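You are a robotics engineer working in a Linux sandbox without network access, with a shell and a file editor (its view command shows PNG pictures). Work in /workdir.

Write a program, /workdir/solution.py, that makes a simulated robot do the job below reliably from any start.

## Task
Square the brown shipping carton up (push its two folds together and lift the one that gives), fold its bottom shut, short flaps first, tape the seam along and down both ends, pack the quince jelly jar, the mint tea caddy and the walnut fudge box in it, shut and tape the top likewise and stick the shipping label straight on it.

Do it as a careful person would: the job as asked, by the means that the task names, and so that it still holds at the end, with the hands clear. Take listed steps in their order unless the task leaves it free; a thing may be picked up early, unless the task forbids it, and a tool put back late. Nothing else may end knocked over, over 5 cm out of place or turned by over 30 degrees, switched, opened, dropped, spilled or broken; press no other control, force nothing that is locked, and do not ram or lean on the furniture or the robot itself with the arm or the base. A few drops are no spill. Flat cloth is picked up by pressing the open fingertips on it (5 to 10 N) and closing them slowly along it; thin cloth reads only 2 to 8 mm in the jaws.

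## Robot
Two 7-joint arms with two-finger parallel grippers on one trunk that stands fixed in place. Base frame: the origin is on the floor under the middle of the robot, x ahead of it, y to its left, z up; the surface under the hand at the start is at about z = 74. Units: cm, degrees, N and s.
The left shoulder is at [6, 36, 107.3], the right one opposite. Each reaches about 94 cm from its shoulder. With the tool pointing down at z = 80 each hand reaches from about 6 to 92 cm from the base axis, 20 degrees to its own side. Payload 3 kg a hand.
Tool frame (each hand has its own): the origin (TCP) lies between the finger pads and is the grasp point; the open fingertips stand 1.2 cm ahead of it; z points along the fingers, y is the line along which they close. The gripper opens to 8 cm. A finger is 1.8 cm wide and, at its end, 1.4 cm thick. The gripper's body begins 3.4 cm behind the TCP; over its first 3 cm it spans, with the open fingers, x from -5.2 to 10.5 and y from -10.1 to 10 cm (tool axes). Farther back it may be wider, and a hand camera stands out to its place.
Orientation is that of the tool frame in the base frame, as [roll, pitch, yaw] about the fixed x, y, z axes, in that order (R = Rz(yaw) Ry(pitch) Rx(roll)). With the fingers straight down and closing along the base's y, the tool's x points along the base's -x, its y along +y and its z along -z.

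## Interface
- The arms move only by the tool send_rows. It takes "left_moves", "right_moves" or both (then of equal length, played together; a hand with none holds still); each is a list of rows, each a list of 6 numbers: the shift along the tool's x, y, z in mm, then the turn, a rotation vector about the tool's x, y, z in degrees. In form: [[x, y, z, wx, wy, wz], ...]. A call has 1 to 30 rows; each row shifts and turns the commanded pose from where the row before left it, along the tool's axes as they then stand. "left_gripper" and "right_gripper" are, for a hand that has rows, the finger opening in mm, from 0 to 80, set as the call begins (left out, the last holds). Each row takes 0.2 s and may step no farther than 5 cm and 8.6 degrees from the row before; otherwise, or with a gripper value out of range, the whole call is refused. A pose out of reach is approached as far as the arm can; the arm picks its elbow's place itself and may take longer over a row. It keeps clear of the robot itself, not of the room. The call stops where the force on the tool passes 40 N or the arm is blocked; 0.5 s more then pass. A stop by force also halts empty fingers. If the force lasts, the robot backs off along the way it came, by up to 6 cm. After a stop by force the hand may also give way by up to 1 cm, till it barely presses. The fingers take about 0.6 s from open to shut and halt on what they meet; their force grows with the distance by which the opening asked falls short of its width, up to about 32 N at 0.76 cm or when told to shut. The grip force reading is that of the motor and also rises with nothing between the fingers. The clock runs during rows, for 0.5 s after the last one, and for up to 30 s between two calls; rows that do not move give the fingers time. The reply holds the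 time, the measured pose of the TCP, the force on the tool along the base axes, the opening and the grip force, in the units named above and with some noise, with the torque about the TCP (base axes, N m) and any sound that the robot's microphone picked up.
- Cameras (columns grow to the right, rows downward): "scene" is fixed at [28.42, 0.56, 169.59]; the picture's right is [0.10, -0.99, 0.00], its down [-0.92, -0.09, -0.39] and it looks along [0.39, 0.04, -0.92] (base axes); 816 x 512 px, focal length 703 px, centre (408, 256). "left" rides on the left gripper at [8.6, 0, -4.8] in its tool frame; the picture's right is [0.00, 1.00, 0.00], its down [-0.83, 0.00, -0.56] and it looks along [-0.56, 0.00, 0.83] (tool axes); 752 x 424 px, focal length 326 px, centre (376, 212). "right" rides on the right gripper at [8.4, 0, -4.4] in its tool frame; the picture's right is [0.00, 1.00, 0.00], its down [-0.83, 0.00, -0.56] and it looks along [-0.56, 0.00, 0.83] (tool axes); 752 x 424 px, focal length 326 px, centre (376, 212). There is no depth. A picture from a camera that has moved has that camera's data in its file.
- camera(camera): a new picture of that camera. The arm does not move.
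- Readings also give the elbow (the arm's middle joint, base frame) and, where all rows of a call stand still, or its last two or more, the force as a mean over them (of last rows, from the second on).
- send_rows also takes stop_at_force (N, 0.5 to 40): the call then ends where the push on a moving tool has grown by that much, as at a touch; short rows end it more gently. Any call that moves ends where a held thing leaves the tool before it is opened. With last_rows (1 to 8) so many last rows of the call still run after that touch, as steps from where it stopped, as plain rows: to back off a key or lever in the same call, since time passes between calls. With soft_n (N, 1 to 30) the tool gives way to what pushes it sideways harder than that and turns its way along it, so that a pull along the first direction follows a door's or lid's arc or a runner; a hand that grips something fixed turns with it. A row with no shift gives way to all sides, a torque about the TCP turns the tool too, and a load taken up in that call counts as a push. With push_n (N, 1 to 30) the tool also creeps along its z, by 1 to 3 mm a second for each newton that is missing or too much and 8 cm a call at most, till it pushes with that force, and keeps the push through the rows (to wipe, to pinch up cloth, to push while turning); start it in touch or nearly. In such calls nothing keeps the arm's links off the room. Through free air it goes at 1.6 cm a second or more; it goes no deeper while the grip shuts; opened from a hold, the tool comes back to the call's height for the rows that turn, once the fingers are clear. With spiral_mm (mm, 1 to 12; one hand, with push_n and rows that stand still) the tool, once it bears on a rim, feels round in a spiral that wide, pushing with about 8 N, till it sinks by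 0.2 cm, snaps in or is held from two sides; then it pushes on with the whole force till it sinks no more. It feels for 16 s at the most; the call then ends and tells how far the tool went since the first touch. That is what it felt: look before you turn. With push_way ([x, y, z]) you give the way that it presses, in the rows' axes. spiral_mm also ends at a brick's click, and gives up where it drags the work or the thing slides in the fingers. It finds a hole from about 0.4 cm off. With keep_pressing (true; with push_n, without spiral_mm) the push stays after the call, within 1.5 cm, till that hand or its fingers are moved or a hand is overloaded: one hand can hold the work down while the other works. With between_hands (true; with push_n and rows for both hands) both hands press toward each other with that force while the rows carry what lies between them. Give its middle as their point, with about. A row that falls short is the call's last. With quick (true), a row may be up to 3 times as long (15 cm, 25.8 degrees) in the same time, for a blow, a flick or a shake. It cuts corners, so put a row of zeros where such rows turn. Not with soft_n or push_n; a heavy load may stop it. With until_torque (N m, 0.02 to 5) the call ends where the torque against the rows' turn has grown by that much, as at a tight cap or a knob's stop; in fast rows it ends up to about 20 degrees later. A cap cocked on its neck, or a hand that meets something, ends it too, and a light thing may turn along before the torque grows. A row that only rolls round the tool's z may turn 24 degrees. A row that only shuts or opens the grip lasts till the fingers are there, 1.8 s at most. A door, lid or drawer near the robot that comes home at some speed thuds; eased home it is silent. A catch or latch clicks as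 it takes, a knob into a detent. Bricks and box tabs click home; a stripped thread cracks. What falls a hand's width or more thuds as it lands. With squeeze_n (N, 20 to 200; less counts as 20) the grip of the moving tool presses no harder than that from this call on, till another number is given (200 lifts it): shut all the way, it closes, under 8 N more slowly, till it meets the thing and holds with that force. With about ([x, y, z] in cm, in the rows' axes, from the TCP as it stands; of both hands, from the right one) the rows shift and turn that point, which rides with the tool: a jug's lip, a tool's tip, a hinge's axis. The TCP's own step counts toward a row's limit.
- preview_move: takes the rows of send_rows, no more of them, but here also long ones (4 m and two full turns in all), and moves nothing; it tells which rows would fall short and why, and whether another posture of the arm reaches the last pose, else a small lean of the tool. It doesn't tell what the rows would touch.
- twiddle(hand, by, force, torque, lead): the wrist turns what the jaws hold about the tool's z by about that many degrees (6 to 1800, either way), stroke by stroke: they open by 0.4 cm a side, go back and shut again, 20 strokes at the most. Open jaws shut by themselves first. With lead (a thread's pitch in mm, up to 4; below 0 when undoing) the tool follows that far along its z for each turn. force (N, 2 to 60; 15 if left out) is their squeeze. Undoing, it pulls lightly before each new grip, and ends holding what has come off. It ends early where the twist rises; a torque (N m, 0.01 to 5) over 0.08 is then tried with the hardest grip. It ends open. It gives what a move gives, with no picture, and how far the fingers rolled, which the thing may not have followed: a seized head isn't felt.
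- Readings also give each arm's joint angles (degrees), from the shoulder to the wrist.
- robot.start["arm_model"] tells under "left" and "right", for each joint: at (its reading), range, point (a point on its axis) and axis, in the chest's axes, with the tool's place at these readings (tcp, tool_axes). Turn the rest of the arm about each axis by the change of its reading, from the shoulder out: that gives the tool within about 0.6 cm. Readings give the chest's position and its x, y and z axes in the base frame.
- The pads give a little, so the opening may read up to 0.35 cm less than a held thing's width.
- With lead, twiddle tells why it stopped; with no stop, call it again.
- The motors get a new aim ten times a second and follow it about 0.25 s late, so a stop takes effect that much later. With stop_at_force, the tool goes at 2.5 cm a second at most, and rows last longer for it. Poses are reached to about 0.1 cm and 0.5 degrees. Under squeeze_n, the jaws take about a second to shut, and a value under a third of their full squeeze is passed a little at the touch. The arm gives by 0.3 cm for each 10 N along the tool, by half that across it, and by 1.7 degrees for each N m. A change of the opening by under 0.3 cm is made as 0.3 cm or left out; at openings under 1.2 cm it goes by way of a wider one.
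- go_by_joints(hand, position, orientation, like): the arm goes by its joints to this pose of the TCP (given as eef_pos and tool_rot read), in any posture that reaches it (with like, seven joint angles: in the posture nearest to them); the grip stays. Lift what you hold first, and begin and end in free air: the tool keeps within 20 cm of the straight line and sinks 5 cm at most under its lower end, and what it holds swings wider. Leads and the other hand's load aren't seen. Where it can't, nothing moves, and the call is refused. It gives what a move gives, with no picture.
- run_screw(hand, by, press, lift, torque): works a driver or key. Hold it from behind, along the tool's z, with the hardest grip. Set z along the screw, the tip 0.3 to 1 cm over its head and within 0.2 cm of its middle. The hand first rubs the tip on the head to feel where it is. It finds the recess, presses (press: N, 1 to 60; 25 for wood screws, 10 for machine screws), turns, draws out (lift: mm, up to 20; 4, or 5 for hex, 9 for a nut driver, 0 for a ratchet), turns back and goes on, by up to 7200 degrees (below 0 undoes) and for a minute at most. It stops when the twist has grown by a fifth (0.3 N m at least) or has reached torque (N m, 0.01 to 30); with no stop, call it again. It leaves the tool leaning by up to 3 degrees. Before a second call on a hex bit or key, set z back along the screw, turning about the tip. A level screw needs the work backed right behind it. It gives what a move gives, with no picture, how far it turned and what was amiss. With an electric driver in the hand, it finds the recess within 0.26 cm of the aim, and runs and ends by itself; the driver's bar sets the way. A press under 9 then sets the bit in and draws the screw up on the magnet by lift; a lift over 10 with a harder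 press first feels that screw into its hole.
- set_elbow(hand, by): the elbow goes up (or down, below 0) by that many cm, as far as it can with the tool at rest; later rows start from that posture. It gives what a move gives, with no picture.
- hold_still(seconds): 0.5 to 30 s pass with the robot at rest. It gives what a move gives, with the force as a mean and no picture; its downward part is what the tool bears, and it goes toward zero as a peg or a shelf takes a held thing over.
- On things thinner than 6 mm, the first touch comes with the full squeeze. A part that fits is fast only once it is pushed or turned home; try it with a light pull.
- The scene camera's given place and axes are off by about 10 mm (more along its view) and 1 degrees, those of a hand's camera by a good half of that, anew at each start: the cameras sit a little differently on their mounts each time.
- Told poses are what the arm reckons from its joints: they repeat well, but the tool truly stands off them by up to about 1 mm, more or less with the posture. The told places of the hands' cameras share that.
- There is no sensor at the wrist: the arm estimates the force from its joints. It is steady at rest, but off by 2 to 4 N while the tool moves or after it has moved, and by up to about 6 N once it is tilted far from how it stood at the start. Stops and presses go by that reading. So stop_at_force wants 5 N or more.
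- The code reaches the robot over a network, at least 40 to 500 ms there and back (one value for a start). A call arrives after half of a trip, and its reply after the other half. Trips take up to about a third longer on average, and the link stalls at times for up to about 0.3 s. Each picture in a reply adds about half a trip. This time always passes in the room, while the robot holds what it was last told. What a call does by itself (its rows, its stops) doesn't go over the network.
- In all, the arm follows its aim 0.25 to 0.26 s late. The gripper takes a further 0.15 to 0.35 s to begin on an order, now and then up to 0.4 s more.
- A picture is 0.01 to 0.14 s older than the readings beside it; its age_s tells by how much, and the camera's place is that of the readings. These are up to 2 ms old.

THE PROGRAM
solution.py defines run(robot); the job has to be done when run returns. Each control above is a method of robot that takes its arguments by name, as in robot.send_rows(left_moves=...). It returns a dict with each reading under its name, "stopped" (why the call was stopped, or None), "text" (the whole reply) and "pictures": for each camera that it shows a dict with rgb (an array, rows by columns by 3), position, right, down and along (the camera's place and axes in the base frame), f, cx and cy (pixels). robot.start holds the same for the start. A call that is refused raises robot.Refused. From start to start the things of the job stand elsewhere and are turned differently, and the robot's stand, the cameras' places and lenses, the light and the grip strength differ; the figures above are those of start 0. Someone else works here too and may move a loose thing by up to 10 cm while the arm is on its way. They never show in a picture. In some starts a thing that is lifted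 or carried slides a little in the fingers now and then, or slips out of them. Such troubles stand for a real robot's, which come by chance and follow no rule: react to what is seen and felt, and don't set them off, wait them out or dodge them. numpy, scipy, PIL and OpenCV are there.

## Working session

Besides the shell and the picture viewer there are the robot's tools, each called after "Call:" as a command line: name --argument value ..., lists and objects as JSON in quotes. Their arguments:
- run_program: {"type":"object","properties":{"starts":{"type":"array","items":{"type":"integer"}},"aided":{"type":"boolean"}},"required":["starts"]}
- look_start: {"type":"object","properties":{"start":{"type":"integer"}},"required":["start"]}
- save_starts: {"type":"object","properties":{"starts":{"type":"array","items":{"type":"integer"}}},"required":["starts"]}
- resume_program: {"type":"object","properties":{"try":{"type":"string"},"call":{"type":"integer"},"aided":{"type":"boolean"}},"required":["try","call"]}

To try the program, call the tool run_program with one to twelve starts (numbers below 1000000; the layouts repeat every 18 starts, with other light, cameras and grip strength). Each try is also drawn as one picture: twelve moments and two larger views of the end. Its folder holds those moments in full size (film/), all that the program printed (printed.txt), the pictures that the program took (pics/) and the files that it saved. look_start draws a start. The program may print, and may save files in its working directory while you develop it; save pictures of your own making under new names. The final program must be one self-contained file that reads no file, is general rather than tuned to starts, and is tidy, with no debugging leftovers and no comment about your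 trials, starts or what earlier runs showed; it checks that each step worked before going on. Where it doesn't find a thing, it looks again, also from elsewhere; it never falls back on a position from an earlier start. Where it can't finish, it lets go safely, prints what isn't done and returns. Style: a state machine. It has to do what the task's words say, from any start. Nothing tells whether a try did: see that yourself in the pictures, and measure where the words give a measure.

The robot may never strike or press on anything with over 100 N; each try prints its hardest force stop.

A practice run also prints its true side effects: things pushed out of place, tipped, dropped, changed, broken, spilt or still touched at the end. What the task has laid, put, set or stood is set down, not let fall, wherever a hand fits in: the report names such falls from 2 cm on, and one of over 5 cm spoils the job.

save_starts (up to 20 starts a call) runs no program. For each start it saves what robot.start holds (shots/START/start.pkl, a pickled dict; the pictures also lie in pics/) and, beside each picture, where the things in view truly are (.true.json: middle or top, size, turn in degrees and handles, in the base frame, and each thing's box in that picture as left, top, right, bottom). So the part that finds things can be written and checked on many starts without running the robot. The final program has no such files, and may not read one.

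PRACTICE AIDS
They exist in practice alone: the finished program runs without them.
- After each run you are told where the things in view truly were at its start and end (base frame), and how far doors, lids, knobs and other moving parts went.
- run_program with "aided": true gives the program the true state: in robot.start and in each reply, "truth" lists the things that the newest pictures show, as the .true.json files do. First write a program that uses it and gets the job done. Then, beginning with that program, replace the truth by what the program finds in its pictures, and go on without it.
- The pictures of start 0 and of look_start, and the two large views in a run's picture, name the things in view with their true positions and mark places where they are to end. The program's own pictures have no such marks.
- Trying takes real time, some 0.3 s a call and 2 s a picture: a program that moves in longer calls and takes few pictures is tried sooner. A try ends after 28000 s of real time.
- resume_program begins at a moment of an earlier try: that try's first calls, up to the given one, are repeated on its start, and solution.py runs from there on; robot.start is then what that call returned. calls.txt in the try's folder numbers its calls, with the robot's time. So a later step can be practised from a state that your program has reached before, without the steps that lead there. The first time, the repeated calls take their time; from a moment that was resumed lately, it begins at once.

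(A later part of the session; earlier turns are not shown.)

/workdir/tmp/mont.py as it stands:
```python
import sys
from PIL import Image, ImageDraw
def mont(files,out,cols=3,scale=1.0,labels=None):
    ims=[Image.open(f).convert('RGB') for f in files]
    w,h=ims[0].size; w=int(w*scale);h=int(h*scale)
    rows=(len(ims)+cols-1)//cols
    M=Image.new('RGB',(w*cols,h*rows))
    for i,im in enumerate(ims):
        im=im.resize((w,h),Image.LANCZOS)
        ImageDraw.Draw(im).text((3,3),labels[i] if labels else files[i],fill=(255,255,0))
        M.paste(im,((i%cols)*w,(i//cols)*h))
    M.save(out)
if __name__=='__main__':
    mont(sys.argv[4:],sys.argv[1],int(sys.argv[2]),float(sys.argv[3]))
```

View /workdir/tmp/m.png

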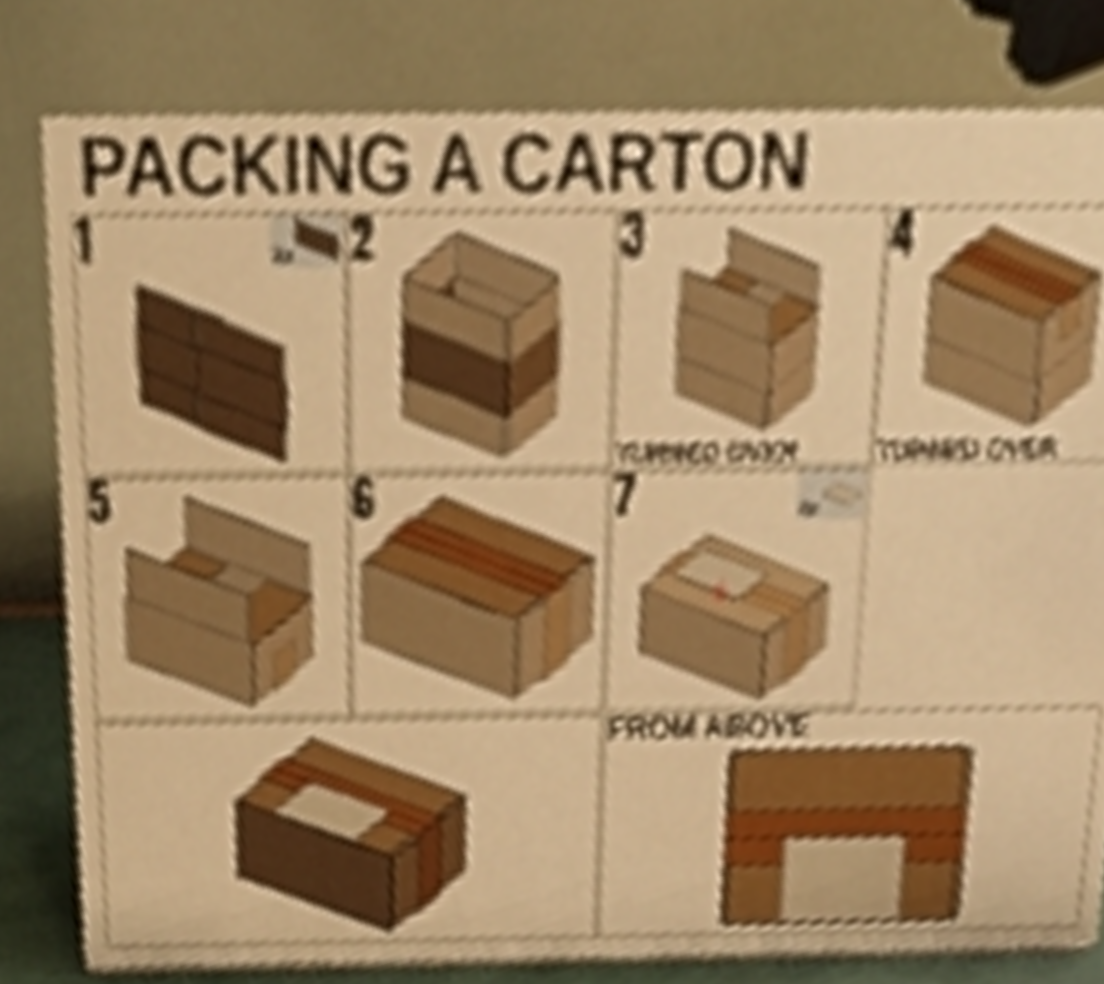

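```bash
cd /workdir && for r in runs/06[0-3]*_start0 runs/05[6-9]*_start0; do if tail -n 8 $r/solution.py | grep -q -E "tape\(b"; then echo $r; cut -c1-190 $r/printed.txt; fi; done | tail -42; df -h /workdir | tail -1; cat runs/064_start0/printed.txt | cut -c1-200
```

```text
runs/061_start0
press FL -0.8,3.8,23.3 |roller 12.3,-0.0,0.6 F 7.8,1.5,-1.6 w 2.21  rip
up FL -0.2,3.8,22.7 |roller 12.2,-0.1,4.6 F 6.3,0.7,-3.8 w 2.24  rip, rip
over FL 0.1,3.7,22.4 |roller 10.3,-0.0,7.6 F 4.0,2.4,-2.6 w 2.21 
land FL 0.2,2.9,2.5 |roller 10.3,-0.0,6.7 F 2.2,0.7,-1.0 w 2.21  rip
top FL 0.9,1.5,0.6 |roller -0.3,-0.0,6.7 F 2.8,1.1,5.1 w 2.21  rip, rip, rip
top FL -1.2,-1.0,0.8 |roller -11.1,-0.0,6.6 F 4.5,0.7,-0.2 w 2.21  rip, rip, rip
round FL -0.8,0.0,0.7 |roller -11.8,0.0,7.4 F 3.9,2.9,-4.0 w 2.21 
hold FL -4.4,3.5,12.1 |roller -11.8,0.1,7.5 F 1.5,1.3,-1.2 w 2.21 
ready FL -4.7,3.2,12.5 |roller -13.3,0.1,4.3 F 3.0,2.4,-3.3 w 2.21 
press FL 2.1,0.4,10.1 |roller -12.0,0.2,3.9 F -5.4,2.4,-2.3 w 2.21  rip
down FL 3.6,-0.1,9.4 |roller -11.9,0.2,0.3 F -8.1,-0.1,-2.0 w 2.21  rip, rip, snap, rip
back FL 2.7,0.4,10.0 |roller -13.3,0.1,0.7 F 2.9,3.3,-0.8 w 2.21 
up FL -0.3,-0.3,-1.9 |roller -14.6,-0.1,8.4 F 1.3,1.0,-3.5 w 2.21 
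up FL -0.1,0.2,-1.2 |roller -11.5,-0.1,14.6 F 1.2,1.7,-3.2 w 2.21  snap
None [1.1, 4.3, -2.0]
[ 0.2 -0.1  0.1]
done C[59.9,-4.6,79.2] y-180 t90 W 89,90,- B -,-,-,- T 90,90,90,90 F -0.4,0.6,-0.2 | 0.5,3.6,1.1
{'centre': [60.6, -43.4, 78.1], 'yaw': 0.0, 'tilt': 0, 'foot_top_z': [75.2, 81.0], 'handles': [[51.3, -45.0, 78.1]]} 
/dev/vda        252G  2.2G   79G   3% /
shut [70.3, -30.2, 83.8] -90.0 0 [82.7, 84.9] [1.9, 6.1, 9.7] 0.03 
peel [71.2, -30.2, 85.1] -90.0 25 [82.7, 87.5] [-2.4, 4.0, 1.3] 0.03 
peel [72.1, -30.2, 87.4] -90.0 50 [83.2, 91.6] [0.1, 1.9, 0.0] 0.03 
free [71.1, -30.1, 93.4] -90.0 50 [89.3, 97.5] [0.2, 3.3, 0.1] 0.03 
[72.6, -30.2, 78.9]
over [60.9, -0.5, 93.5] -90.0 42 [90.0, 97.1] [-1.0, 2.9, 1.7] 0.03 
lay 6.5 [60.8, -0.5, 88.0] -90.0 42 [84.5, 91.5] [1.1, 4.0, 2.5] 0.03 
lay 5.2 [61.0, -0.5, 87.4] -90.0 33 [84.4, 90.4] [-1.3, 3.0, 5.0] 0.03 
lay 3.8 [60.8, -0.5, 86.7] -90.0 23 [84.4, 88.9] [-2.5, 5.5, 4.9] 0.03 
lay 2.6 [60.6, -0.5, 86.1] -90.0 16 [84.4, 87.8] [-0.9, 3.5, 2.8] 0.03 
lay 2 [60.4, -0.5, 85.8] -90.0 2 [84.4, 87.2] [-0.8, 4.4, 1.3] 0.03 
open [60.2, -0.5, 85.6] -90.0 4 [84.4, 86.8] [-0.9, 4.8, 1.3] 1.22 
out -5.5 [59.9, -0.5, 84.5] -90.0 0 [84.4, 84.6] [-0.7, 3.8, 1.1] 1.22 
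out -8 [59.9, -0.5, 84.5] -90.0 0 [84.4, 84.6] [1.3, 3.7, 0.4] 1.22 
out -10 [59.9, -0.5, 84.5] -90.0 0 [84.4, 84.6] [1.0, 3.3, 0.3] 1.22 
 t 946.8 | l [61.14, 14.7, 95.26] [-180.0, 41.9, 85.2] F[-1.5, 0.2, -1.0] w7.99 q[10.2, 16.2, 1.8, 119.4, 54.7, 53.6, -120.5] | r [48.86, -0.52, 101.29] [-132.2, -0.1, -90.1] F[-0.2, 2.8, 1.6] w1.22 q
```

```bash
cd /workdir && python tmp/mont.py tmp/m.png 4 0.48 runs/024_start0/film/0[0-9]*.png runs/024_start0/film/1*.png; ls runs/024_start0/film; head -3 runs/024_start0/printed.txt | cut -c1-200; cat runs/024_start0/calls.txt | head -20 | tr '\n' ';'
```

```text
00_0s.png
01_2s.png
02_8s.png
03_13s.png
04_16s.png
05_22s.png
06_22s.png
07_27s.png
08_33s.png
09_38s.png
10_38s.png
11_38s.png
dragged C[57.4,13.1,74.2] y-90 t0 W -,-,2 B 0,-,0,- T 0,-,0,- |L 52.0,33.0,108.0 F -1.1,-0.3,0.8 |R 52.0,-33.1,108.0 F 1.0,1.3,-2.0
 t 19.2 | l [57.47, 25.68, 92.02] [-179.9, 0.2, -89.9] F[-0.7, -0.6, 1.3] w3.99 q[-0.1, 9.0, 11.4, 132.0, -3.2, 39.2, 103.8] | r [56.41, -14.61, 90.01] [179.8, -0.3, -89.8] F[2.1, 1.9, -0.2] w3.99 q[1
down C[57.4,13.1,74.2] y-90 t0 W -,178,2 B 0,-,0,0 T 0,-,0,0 |L 57.4,25.8,75.5 F 0.1,0.3,-0.1 |R 56.4,-14.6,75.3 F 1.9,-0.2,1.9
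1 1.8 s send_rows;2 1.8 s camera;3 4.6 s send_rows;4 6.6 s send_rows;5 8.2 s send_rows;6 8.9 s send_rows;7 11.7 s send_rows;8 13.4 s send_rows;9 16.2 s send_rows;10 16.2 s camera;11 19.2 s send_rows;12 22.2 s send_rows;13 24.2 s send_rows;14 25.6 s send_rows;15 26.3 s send_rows;16 27.4 s send_rows;17 28.6 s send_rows;18 29.9 s send_rows;19 31.3 s send_rows;20 32.9 s send_rows;
```

View /workdir/tmp/m.png

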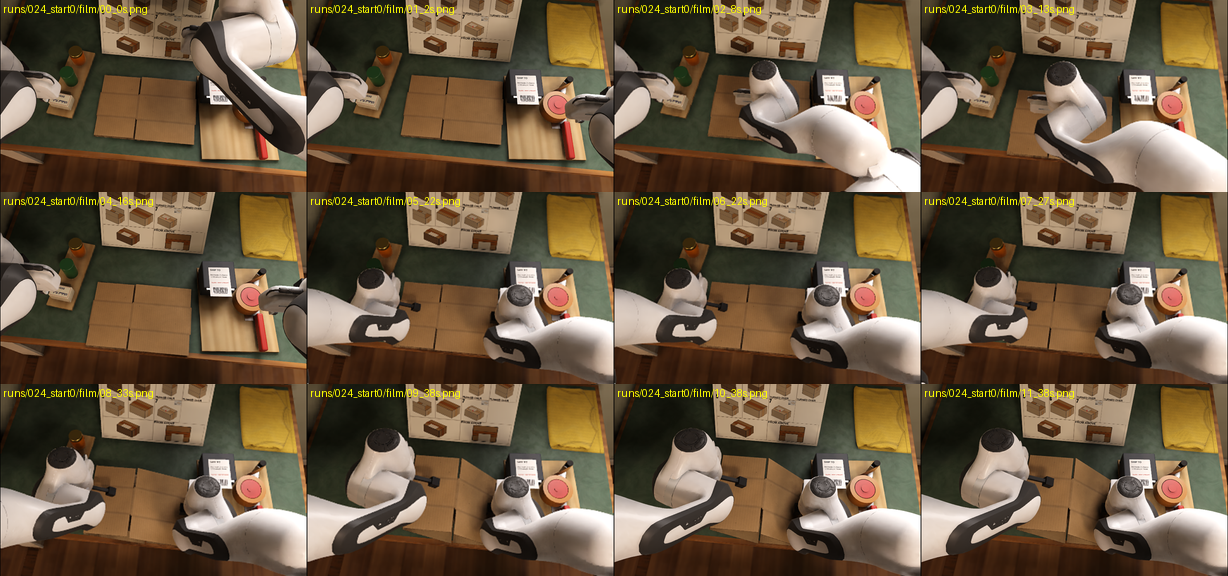

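```bash
cd /workdir && for r in runs/0[1-6]*_start0; do f=$(ls $r/film/* | tail -1); echo $f; done > tmp/ends.txt; python tmp/mont.py tmp/m.png 7 0.28 $(head -28 tmp/ends.txt)
```

```text
(no output)
```

View /workdir/tmp/m.png

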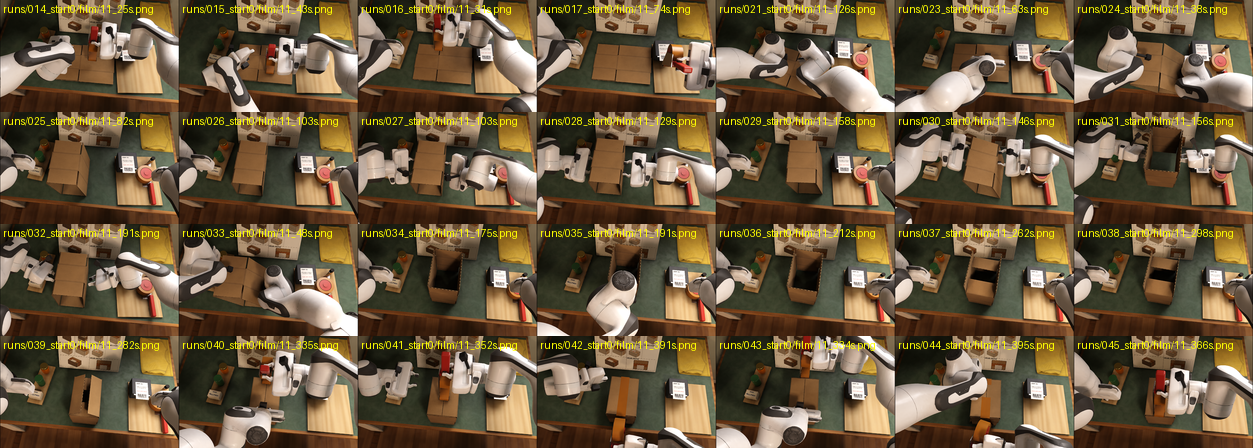

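```bash
cd /workdir && python tmp/mont.py tmp/m.png 4 0.42 runs/034_start0/film/*.png; sed -E 's/ B [-0-9,]+ T [-0-9,]+//' runs/034_start0/printed.txt | cut -c1-210 | head -20; tail -n 16 runs/034_start0/solution.py | cut -c1-220
```

```text
dz -4 C[65.2,9.8,91.5] y178 t91 W 91,88,91 |L 68.0,11.2,89.9 F -1.6,15.6,-3.5 |R 67.8,-7.2,89.9 F 1.5,-12.9,2.2
STOP stopped in row 5 (right hand): the force on the tool passed its limit at 46
dz -7.5 C[65.7,10.1,87.3] y179 t89 W 88,91,88 |L 68.1,11.6,87.7 F -2.7,4.4,-5.6 |R 67.7,-7.0,89.0 F 2.3,-2.2,2.5
STOP stopped in row 4 (right hand): the force on the tool passed its limit at 51
dz -8.3 C[65.6,10.3,86.6] y179 t89 W 88,91,88 |L 68.0,11.7,86.8 F -2.1,2.9,-4.6 |R 67.8,-6.9,88.7 F 2.8,-0.9,2.2
STOP stopped in row 4 (right hand): the force on the tool passed its limit at 53
dz -8.8 C[65.6,10.3,86.7] y178 t90 W 88,91,88 |L 68.2,11.7,86.6 F -1.0,4.4,-3.7 |R 67.9,-6.9,88.5 F 2.4,0.0,3.3
STOP stopped in row 4 (right hand): the force on the tool passed its limit at 57
dz -9.2 C[65.6,10.3,86.7] y178 t90 W 88,91,88 |L 68.4,11.8,86.4 F -2.0,7.1,-4.0 |R 68.0,-6.8,88.3 F 1.4,-2.0,2.4
STOP stopped in row 6 (right hand): the force on the tool passed its limit at 47
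open C[65.5,10.5,86.6] y178 t90 W 88,91,88 |L 68.0,12.4,85.8 F -1.4,1.5,-4.0 |R 67.8,-7.2,88.1 F 1.5,0.3,0.8
free C[65.5,10.5,86.6] y178 t90 W 88,91,- |L 52.0,33.1,107.9 F -0.5,0.0,1.2 |R 52.4,-33.3,107.8 F 0.3,0.5,0.6
{'name': 'brown shipping carton', 'centre': [65.5, 10.5, 86.6], 'size': [22.0, 10.1, 0.4], 'yaw': 178.0, 'tilt': 90, 'foot_top_z': [81.6, 91.7]}
{'name': 'brown shipping carton inside', 'top': [65.3, 2.8, 91.1], 'size': [20.8, 13.8], 'yaw': 178.0}
{'name': 'brown shipping carton front bottom flap', 'centre': [65.5, 10.5, 95.5], 'handles': [[69.1, 10.4, 98.5]], 'axis': [1.0, -0.03, 0.0], 'pivot': [65.5, 10.5, 91.7], 'now': 0.0, 'shut_open': [90.0, 0.0]}
{'name': 'brown shipping carton right bottom flap', 'centre': [53.9, 3.1, 95.1], 'handles': [[54.1, 5.5, 98.1]], 'axis': [0.06, 1.0, 0.0], 'pivot': [53.9, 3.1, 91.3], 'now': 0.1, 'shut_open': [90.0, 0.0]}
{'name': 'brown shipping carton back bottom flap', 'centre': [64.7, -4.9, 95.5], 'handles': [[61.1, -4.8, 98.5]], 'axis': [-1.0, 0.03, 0.0], 'pivot': [64.7, -4.9, 91.7], 'now': 0.0, 'shut_open': [90.0, 0.0]}
{'name': 'brown shipping carton right wall', 'centre': [53.9, 3.1, 86.6], 'axis': [0.0, 0.0, 1.0], 'pivot': [54.5, 10.6, 86.6], 'now': 88.3, 'shut_open': [90.0, 0.0]}
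{'name': 'brown shipping carton back wall', 'centre': [64.7, -4.9, 86.6], 'axis': [0.0, 0.0, 1.0], 'pivot': [53.7, -4.4, 86.6], 'now': 91.7, 'shut_open': [90.0, 0.0]}
{'name': 'brown shipping carton front top flap', 'centre': [65.5, 10.4, 77.8], 'handles': [[65.5, 10.4, 74.8]], 'axis': [-1.0, 0.03, 0.0], 'pivot': [65.5, 10.5, 81.6], 'now': 1.0, 'shut_open': [90.0, 0.0]}
        if 'brown shipping carton ' + n in T:
            v = T['brown shipping carton ' + n]['now']; return 180 - v if f else v
PARK = dict(left=pose([52, 33, 108], DOWN), right=pose([52, -33, 108], DOWN))
def run(robot):
    b = resumed(robot); b.cam('scene')
    a = np.array([0.015, 1, 0]); half = 7
    c2 = np.array([68, 2, 94.5]); o = rot(a, 45) @ UP
    b.cmd = clamp_pose(c2, a, o, half, 8)
    for dz in (-4, -7.5, -8.3, -8.8, -9.2):
        b.go(**clamp_pose(c2 + [0, 0, dz], a, o, half, 8), step=.8); b.cam('scene'); brief(b, 'dz %g' % dz)
    b.go(**clamp_pose(c2 + [0, 0, dz], a, o, 10, 8), step=.5); b.cam('scene'); brief(b, 'open')
    b.go(**clamp_pose(c2 + [0, 0, dz+3], a, o, 18, 8), step=2)
    b.go(left=shifted(b.cmd['left'], [0, 5, 15]), right=shifted(b.cmd['right'], [0, -5, 15]))
    b.go(**PARK); b.cam('scene'); brief(b, 'free')
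    for t in b.last['truth']:
        if 'carton' in t['name']: print({k: v for k, v in t.items() if k not in ('box', 'moves')})
```

View /workdir/tmp/m.png

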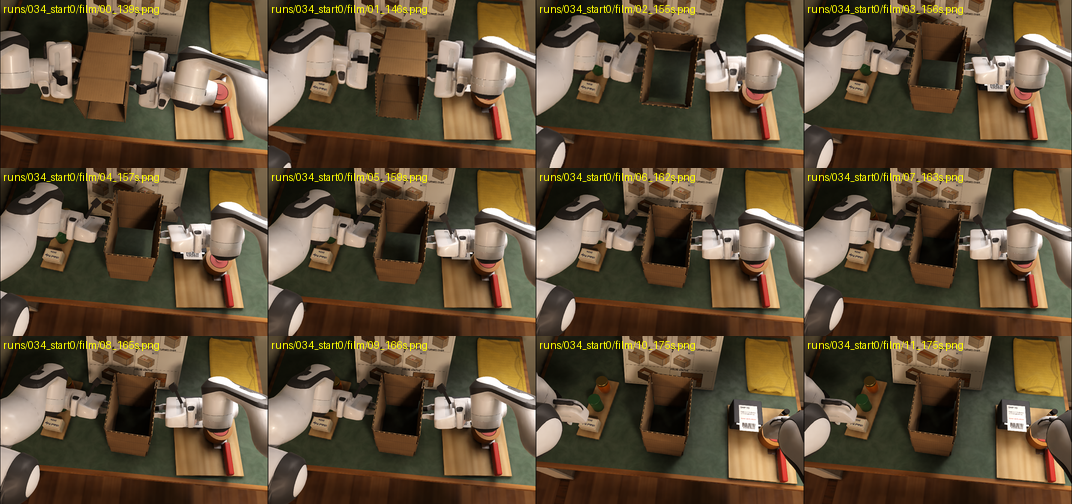

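```bash
cd /workdir && sed -E 's/ B [-0-9,]+ T [-0-9,]+//' runs/024_start0/printed.txt | cut -c1-150 | tail -12; grep -h -m2 "heard" runs/0[45]*/printed.txt | head -3 | cut -c1-250; sed -E 's/ B [-0-9,]+ T [-0-9,]+//' runs/026_start0/printed.txt | cut -c1-150
```

```text
down C[57.4,13.1,74.2] y-90 t0 W -,178,2 |L 57.4,25.8,75.5 F 0.1,0.3,-0.1 |R 56.4,-14.6,75.3 F 1.9,-0.2,1.9
push C[57.4,13.1,74.2] y-90 t0 W -,178,2 |L 57.4,25.0,75.5 F -0.3,1.4,0.0 |R 56.5,-13.8,75.3 F 0.2,0.2,-0.9
load C[57.5,13.1,74.2] y-90 t0 W -,178,2 |L 57.5,25.0,75.5 F -1.4,26.8,3.9 |R 56.5,-13.7,75.3 F -2.0,-25.3,4.0
arc 3 C[57.5,13.1,74.2] y-90 t0 W -,178,2 |L 57.5,24.9,75.7 F -0.4,28.8,0.0 |R 56.5,-13.8,75.3 F 1.0,-24.3,1.7
arc 5 C[57.5,13.1,74.6] y-90 t2 W -,176,3 |L 57.5,24.9,76.4 F 0.6,28.6,-0.1 |R 56.5,-13.8,75.3 F 0.4,-24.7,1.4
arc 7 C[57.5,13.1,75.0] y-90 t4 W -,174,5 |L 57.5,24.9,77.1 F -0.3,29.5,1.4 |R 56.5,-13.8,75.3 F 0.3,-24.9,1.8
arc 10 C[57.5,13.2,75.5] y-90 t7 W -,171,8 |L 57.5,24.9,78.2 F 0.2,22.7,1.4 |R 56.5,-13.7,75.3 F -0.1,-23.1,2.1
arc 16 C[57.5,13.1,76.6] y-90 t13 W -,165,14 |L 57.5,24.6,80.3 F -0.5,18.9,1.7 |R 56.5,-13.6,75.3 F -0.1,-20.4,1.1
arc 24 C[57.5,13.0,78.0] y-90 t20 W -,158,21 |L 57.5,24.1,83.1 F 0.5,14.5,3.0 |R 56.5,-13.3,75.3 F 0.1,-15.4,-0.5
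arc 35 C[57.5,12.2,79.9] y-90 t31 W -,147,32 |L 57.5,22.4,86.8 F -0.8,14.9,5.4 |R 56.5,-13.3,75.3 F -0.5,-15.8,0.3
arc 45 C[57.6,11.2,81.4] y-90 t41 W -,136,43 |L 57.6,20.2,89.9 F -0.7,12.5,8.1 |R 56.5,-13.3,75.3 F 0.0,-14.6,-0.2
arc 52 C[57.6,10.3,82.4] y-90 t48 W -,129,50 |L 57.6,18.3,91.9 F -2.5,16.4,11.0 |R 56.5,-13.3,75.3 F -0.7,-14.1,-0.8
up 1 C[59.5,10.8,86.6] y179 t90 W 89,90,- B 89,89,90,89 FL -1.4,2.1,5.7 |roller 71.8,2.9,87.5 F 5.2,0.1,-2.7 heard: rip
up 3 C[59.5,10.8,86.7] y179 t90 W 89,90,- B 89,89,90,89 FL -2.0,2.3,5.9 |roller 71.8,2.9,89.5 F 6.1,0.9,-4.1 heard: rip
up 2 C[59.5,10.8,86.6] y179 89,89,90,89 FL -1.2,2.2,6.1 |roller 72.3,3.0,88.5 F 4.0,1.8,-5.4 Ty -0.61 w 2.21 heard: rip
held C[62.8,9.1,82.8] y90 t140 W 135,45,135 |L 62.8,1.4,91.2 F -0.5,-0.1,10.3 |R 52.1,-33.5,107.5 F 1.4,2.1,0.0
free C[62.8,19.1,85.4] y89 t92 W -,88,91 |L 51.9,33.1,107.7 F -0.8,0.8,0.4 |R 52.1,-33.0,108.1 F 2.1,4.0,-0.3
later C[62.8,19.1,85.4] y89 t92 W -,88,91 |L 51.9,33.1,107.6 F -1.0,0.4,0.5 |R 52.1,-33.1,108.1 F 2.4,4.3,-0.7
```

```bash
cd /workdir; ls; ls dev src tmp; wc -l dev/*.py src/*.py; cat src/a_geometry.py src/b_views.py
```

```text
dev
pics
runs
shots
solution.py
src
start0
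tmp
dev:
c1.py
c2.py
c3.py
d1.py
e1.py
e2.py
e3.py
e4.py
e5.py
e6.py
e7.py
e8.py
f1.py
f2.py
f3.py
f4.py
f5.py
f6.py
f7.py
f8.py
g1.py
g2.py
h1.py
h2.py
h3.py
h4.py
h5.py
h6.py
kin.py
l1.py
l2.py
lib0.py
lib1.py
lib2.py
p1.py
q1.py
q2.py
q3.py
q4.py
q5.py
q6.py
q7.py
s1.py
s2.py
s3.py
s4.py
t1.py
t2.py
t3.py
t4.py
t5.py
t6.py
t7.py
tools.py

src:
a_geometry.py
b_views.py

tmp:
a.png
c1.py
c2.py
ends.txt
h1.py
k1.py
k2.py
k3.py
k4.py
lay.py
laymap.py
layouts.py
logs.py
m.png
m1.png
m2.png
mont.py
mounts.pkl
rect.py
top.py
vis.py
   13 dev/c1.py
   19 dev/c2.py
   15 dev/c3.py
   33 dev/d1.py
   19 dev/e1.py
   27 dev/e2.py
   26 dev/e3.py
   11 dev/e4.py
   20 dev/e5.py
   14 dev/e6.py
   19 dev/e7.py
   20 dev/e8.py
   22 dev/f1.py
   18 dev/f2.py
   13 dev/f3.py
   11 dev/f4.py
   29 dev/f5.py
   21 dev/f6.py
   10 dev/f7.py
   13 dev/f8.py
   17 dev/g1.py
   19 dev/g2.py
   13 dev/h1.py
   11 dev/h2.py
   21 dev/h3.py
   20 dev/h4.py
   20 dev/h5.py
    6 dev/h6.py
   50 dev/kin.py
   16 dev/l1.py
   25 dev/l2.py
  154 dev/lib0.py
  161 dev/lib1.py
   76 dev/lib2.py
   15 dev/p1.py
   45 dev/q1.py
   36 dev/q2.py
   35 dev/q3.py
   16 dev/q4.py
    9 dev/q5.py
   16 dev/q6.py
    4 dev/q7.py
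   26 dev/s1.py
   24 dev/s2.py
   10 dev/s3.py
    8 dev/s4.py
   16 dev/t1.py
   13 dev/t2.py
   14 dev/t3.py
   11 dev/t4.py
   24 dev/t5.py
   18 dev/t6.py
   23 dev/t7.py
   41 dev/tools.py
   89 src/a_geometry.py
   64 src/b_views.py
 1539 total
"""Squares, shuts, tapes, packs and labels a shipping carton with two arms. Units: cm, degrees, N."""
import itertools
import math

import cv2
import numpy as np
from scipy.optimize import least_squares
from scipy.spatial.transform import Rotation

# ---------------------------------------------------------------- geometry

X, Y, Z = np.eye(3)
TABLE = 74.0
HANDS = {'left': 1, 'right': -1}


def unit(v):
    v = np.asarray(v, float)
    return v / np.linalg.norm(v)


def sin(degrees):
    return math.sin(math.radians(degrees))


def cos(degrees):
    return math.cos(math.radians(degrees))


def wrap(angle, period=360):
    return (angle + period / 2) % period - period / 2


def turn(axis, degrees):
    x, y, z = axis
    K = np.array([[0, -z, y], [z, 0, -x], [-y, x, 0]])
    return np.eye(3) + sin(degrees) * K + (1 - cos(degrees)) * K @ K


def axes(z, x):
    """Rotation with the given z axis and its x axis as near as can be to x."""
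    z = unit(z)
    x = unit(np.asarray(x, float) - z * np.dot(x, z))
    return np.column_stack([x, np.cross(z, x), z])


def pose(position, R=np.eye(3)):
    T = np.eye(4)
    T[:3, :3], T[:3, 3] = R, position
    return T


def level(position, yaw):
    return pose(position, turn(Z, yaw))


def yaw_of(T):
    return math.degrees(math.atan2(T[1, 0], T[0, 0]))


def apply(T, points):
    return np.asarray(points, float) @ T[:3, :3].T + T[:3, 3]


def local(T, points):
    return (np.asarray(points, float) - T[:3, 3]) @ T[:3, :3]


def shifted(T, by):
    return pose(T[:3, 3] + np.asarray(by, float), T[:3, :3])


def placed(R, tool_point, place):
    """Pose with rotation R that puts a point of the tool at a place."""
    return pose(np.asarray(place, float) - R @ np.asarray(tool_point, float), R)


def blend(A, B, share):
    spin = Rotation.from_matrix(A[:3, :3].T @ B[:3, :3]).as_rotvec()
    return pose(A[:3, 3] + share * (B[:3, 3] - A[:3, 3]), A[:3, :3] @ Rotation.from_rotvec(share * spin).as_matrix())


def apart(A, B):
    """Distance and angle between two poses."""
    angle = Rotation.from_matrix(A[:3, :3].T @ B[:3, :3]).magnitude()
    return float(np.linalg.norm(A[:3, 3] - B[:3, 3])), math.degrees(angle)


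DOWN = axes(-Z, -X)


# ---------------------------------------------------------------- pictures

class View:
    """A hand camera's picture with the camera's pose."""

    def __init__(self, hand, picture, mount=np.eye(4)):
        self.hand, self.rgb = hand, np.ascontiguousarray(picture['rgb'])
        self.f, self.centre = picture['f'], np.array([picture['cx'], picture['cy']], float) - .5
        self.told = pose(picture['position'], axes(picture['along'], picture['right']))
        self.T = self.told @ mount
        self.size = np.array(self.rgb.shape[1::-1])

    def project(self, points):
        p = local(self.T, points)
        return self.centre + self.f * p[..., :2] / np.maximum(p[..., 2:], 1e-3)

    def rays(self, pixels):
        p = (np.asarray(pixels, float) - self.centre) / self.f
        return np.concatenate([p, np.ones_like(p[..., :1])], -1)

    def on_plane(self, pixels, height):
        d = self.rays(pixels) @ self.T[:3, :3].T
        return self.T[:3, 3] + d * (height - self.T[2, 3]) / np.minimum(d[..., 2:], -1e-3)

    def free(self, pixels, margin=3):
        """Which pixels lie inside the picture and clear of the camera's own open fingers."""
        u, v = np.moveaxis(self.rays(pixels)[..., :2], -1, 0)
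        inside = ((pixels >= margin) & (pixels <= self.size - 1 - margin)).all(-1)
        return inside & ~((v > .2) & (abs(u) > .3) & (abs(u) < .62 + 1.3 * (v - .2)))


def calibrate(views):
    """Corrections to the told mounts of the hand cameras, from features matched between overlapping views."""
    sift, matcher, found = cv2.SIFT_create(2500, contrastThreshold=.012), cv2.BFMatcher(), []
    for view in views:
        grey = cv2.cvtColor(view.rgb, cv2.COLOR_RGB2GRAY)
        keys, marks = sift.detectAndCompute(np.uint8(255 * np.sqrt(grey / 255)), None)
        pixels = np.array([k.pt for k in keys]) - .25
        keep = view.free(pixels) & (np.array([k.size for k in keys]) < 12)
        found.append((view.rays(pixels[keep]), np.sqrt(marks[keep] / marks[keep].sum(1, keepdims=True))))
    pairs = []
    for i, j in itertools.combinations(range(len(views)), 2):
        good = [a for a, b in matcher.knnMatch(found[i][1], found[j][1], k=2) if a.distance < .8 * b.distance]
        pairs.append((views[i], views[j], found[i][0][[m.queryIdx for m in good]], found[j][0][[m.trainIdx for m in good]]))

    def mounts(p):
        return {hand: pose(q[:3], Rotation.from_rotvec(q[3:], degrees=True).as_matrix()) for hand, q in zip(HANDS, p.reshape(2, 6))}

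    def misses(p):
        M, out = mounts(p), []
        for a, b, ra, rb in pairs:
            T = np.linalg.inv(a.told @ M[a.hand]) @ b.told @ M[b.hand]
            E = np.cross(T[:3, 3], T[:3, :3].T).T
            la, lb = rb @ E.T, ra @ E
            out.append(a.f * (ra * la).sum(1) / np.sqrt((la[:, :2] ** 2 + lb[:, :2] ** 2).sum(1) + 1e-12))
        return np.concatenate(out)

    p = np.zeros(12)
    for scale, gate in ((3, 14), (1, 6), (.4, 2)):
        use = abs(misses(p)) < gate
        p = least_squares(lambda q: np.r_[misses(q)[use], q * .6], p, loss='cauchy', f_scale=scale).x
    return mounts(p), int((abs(misses(p)) < .8).sum())
```

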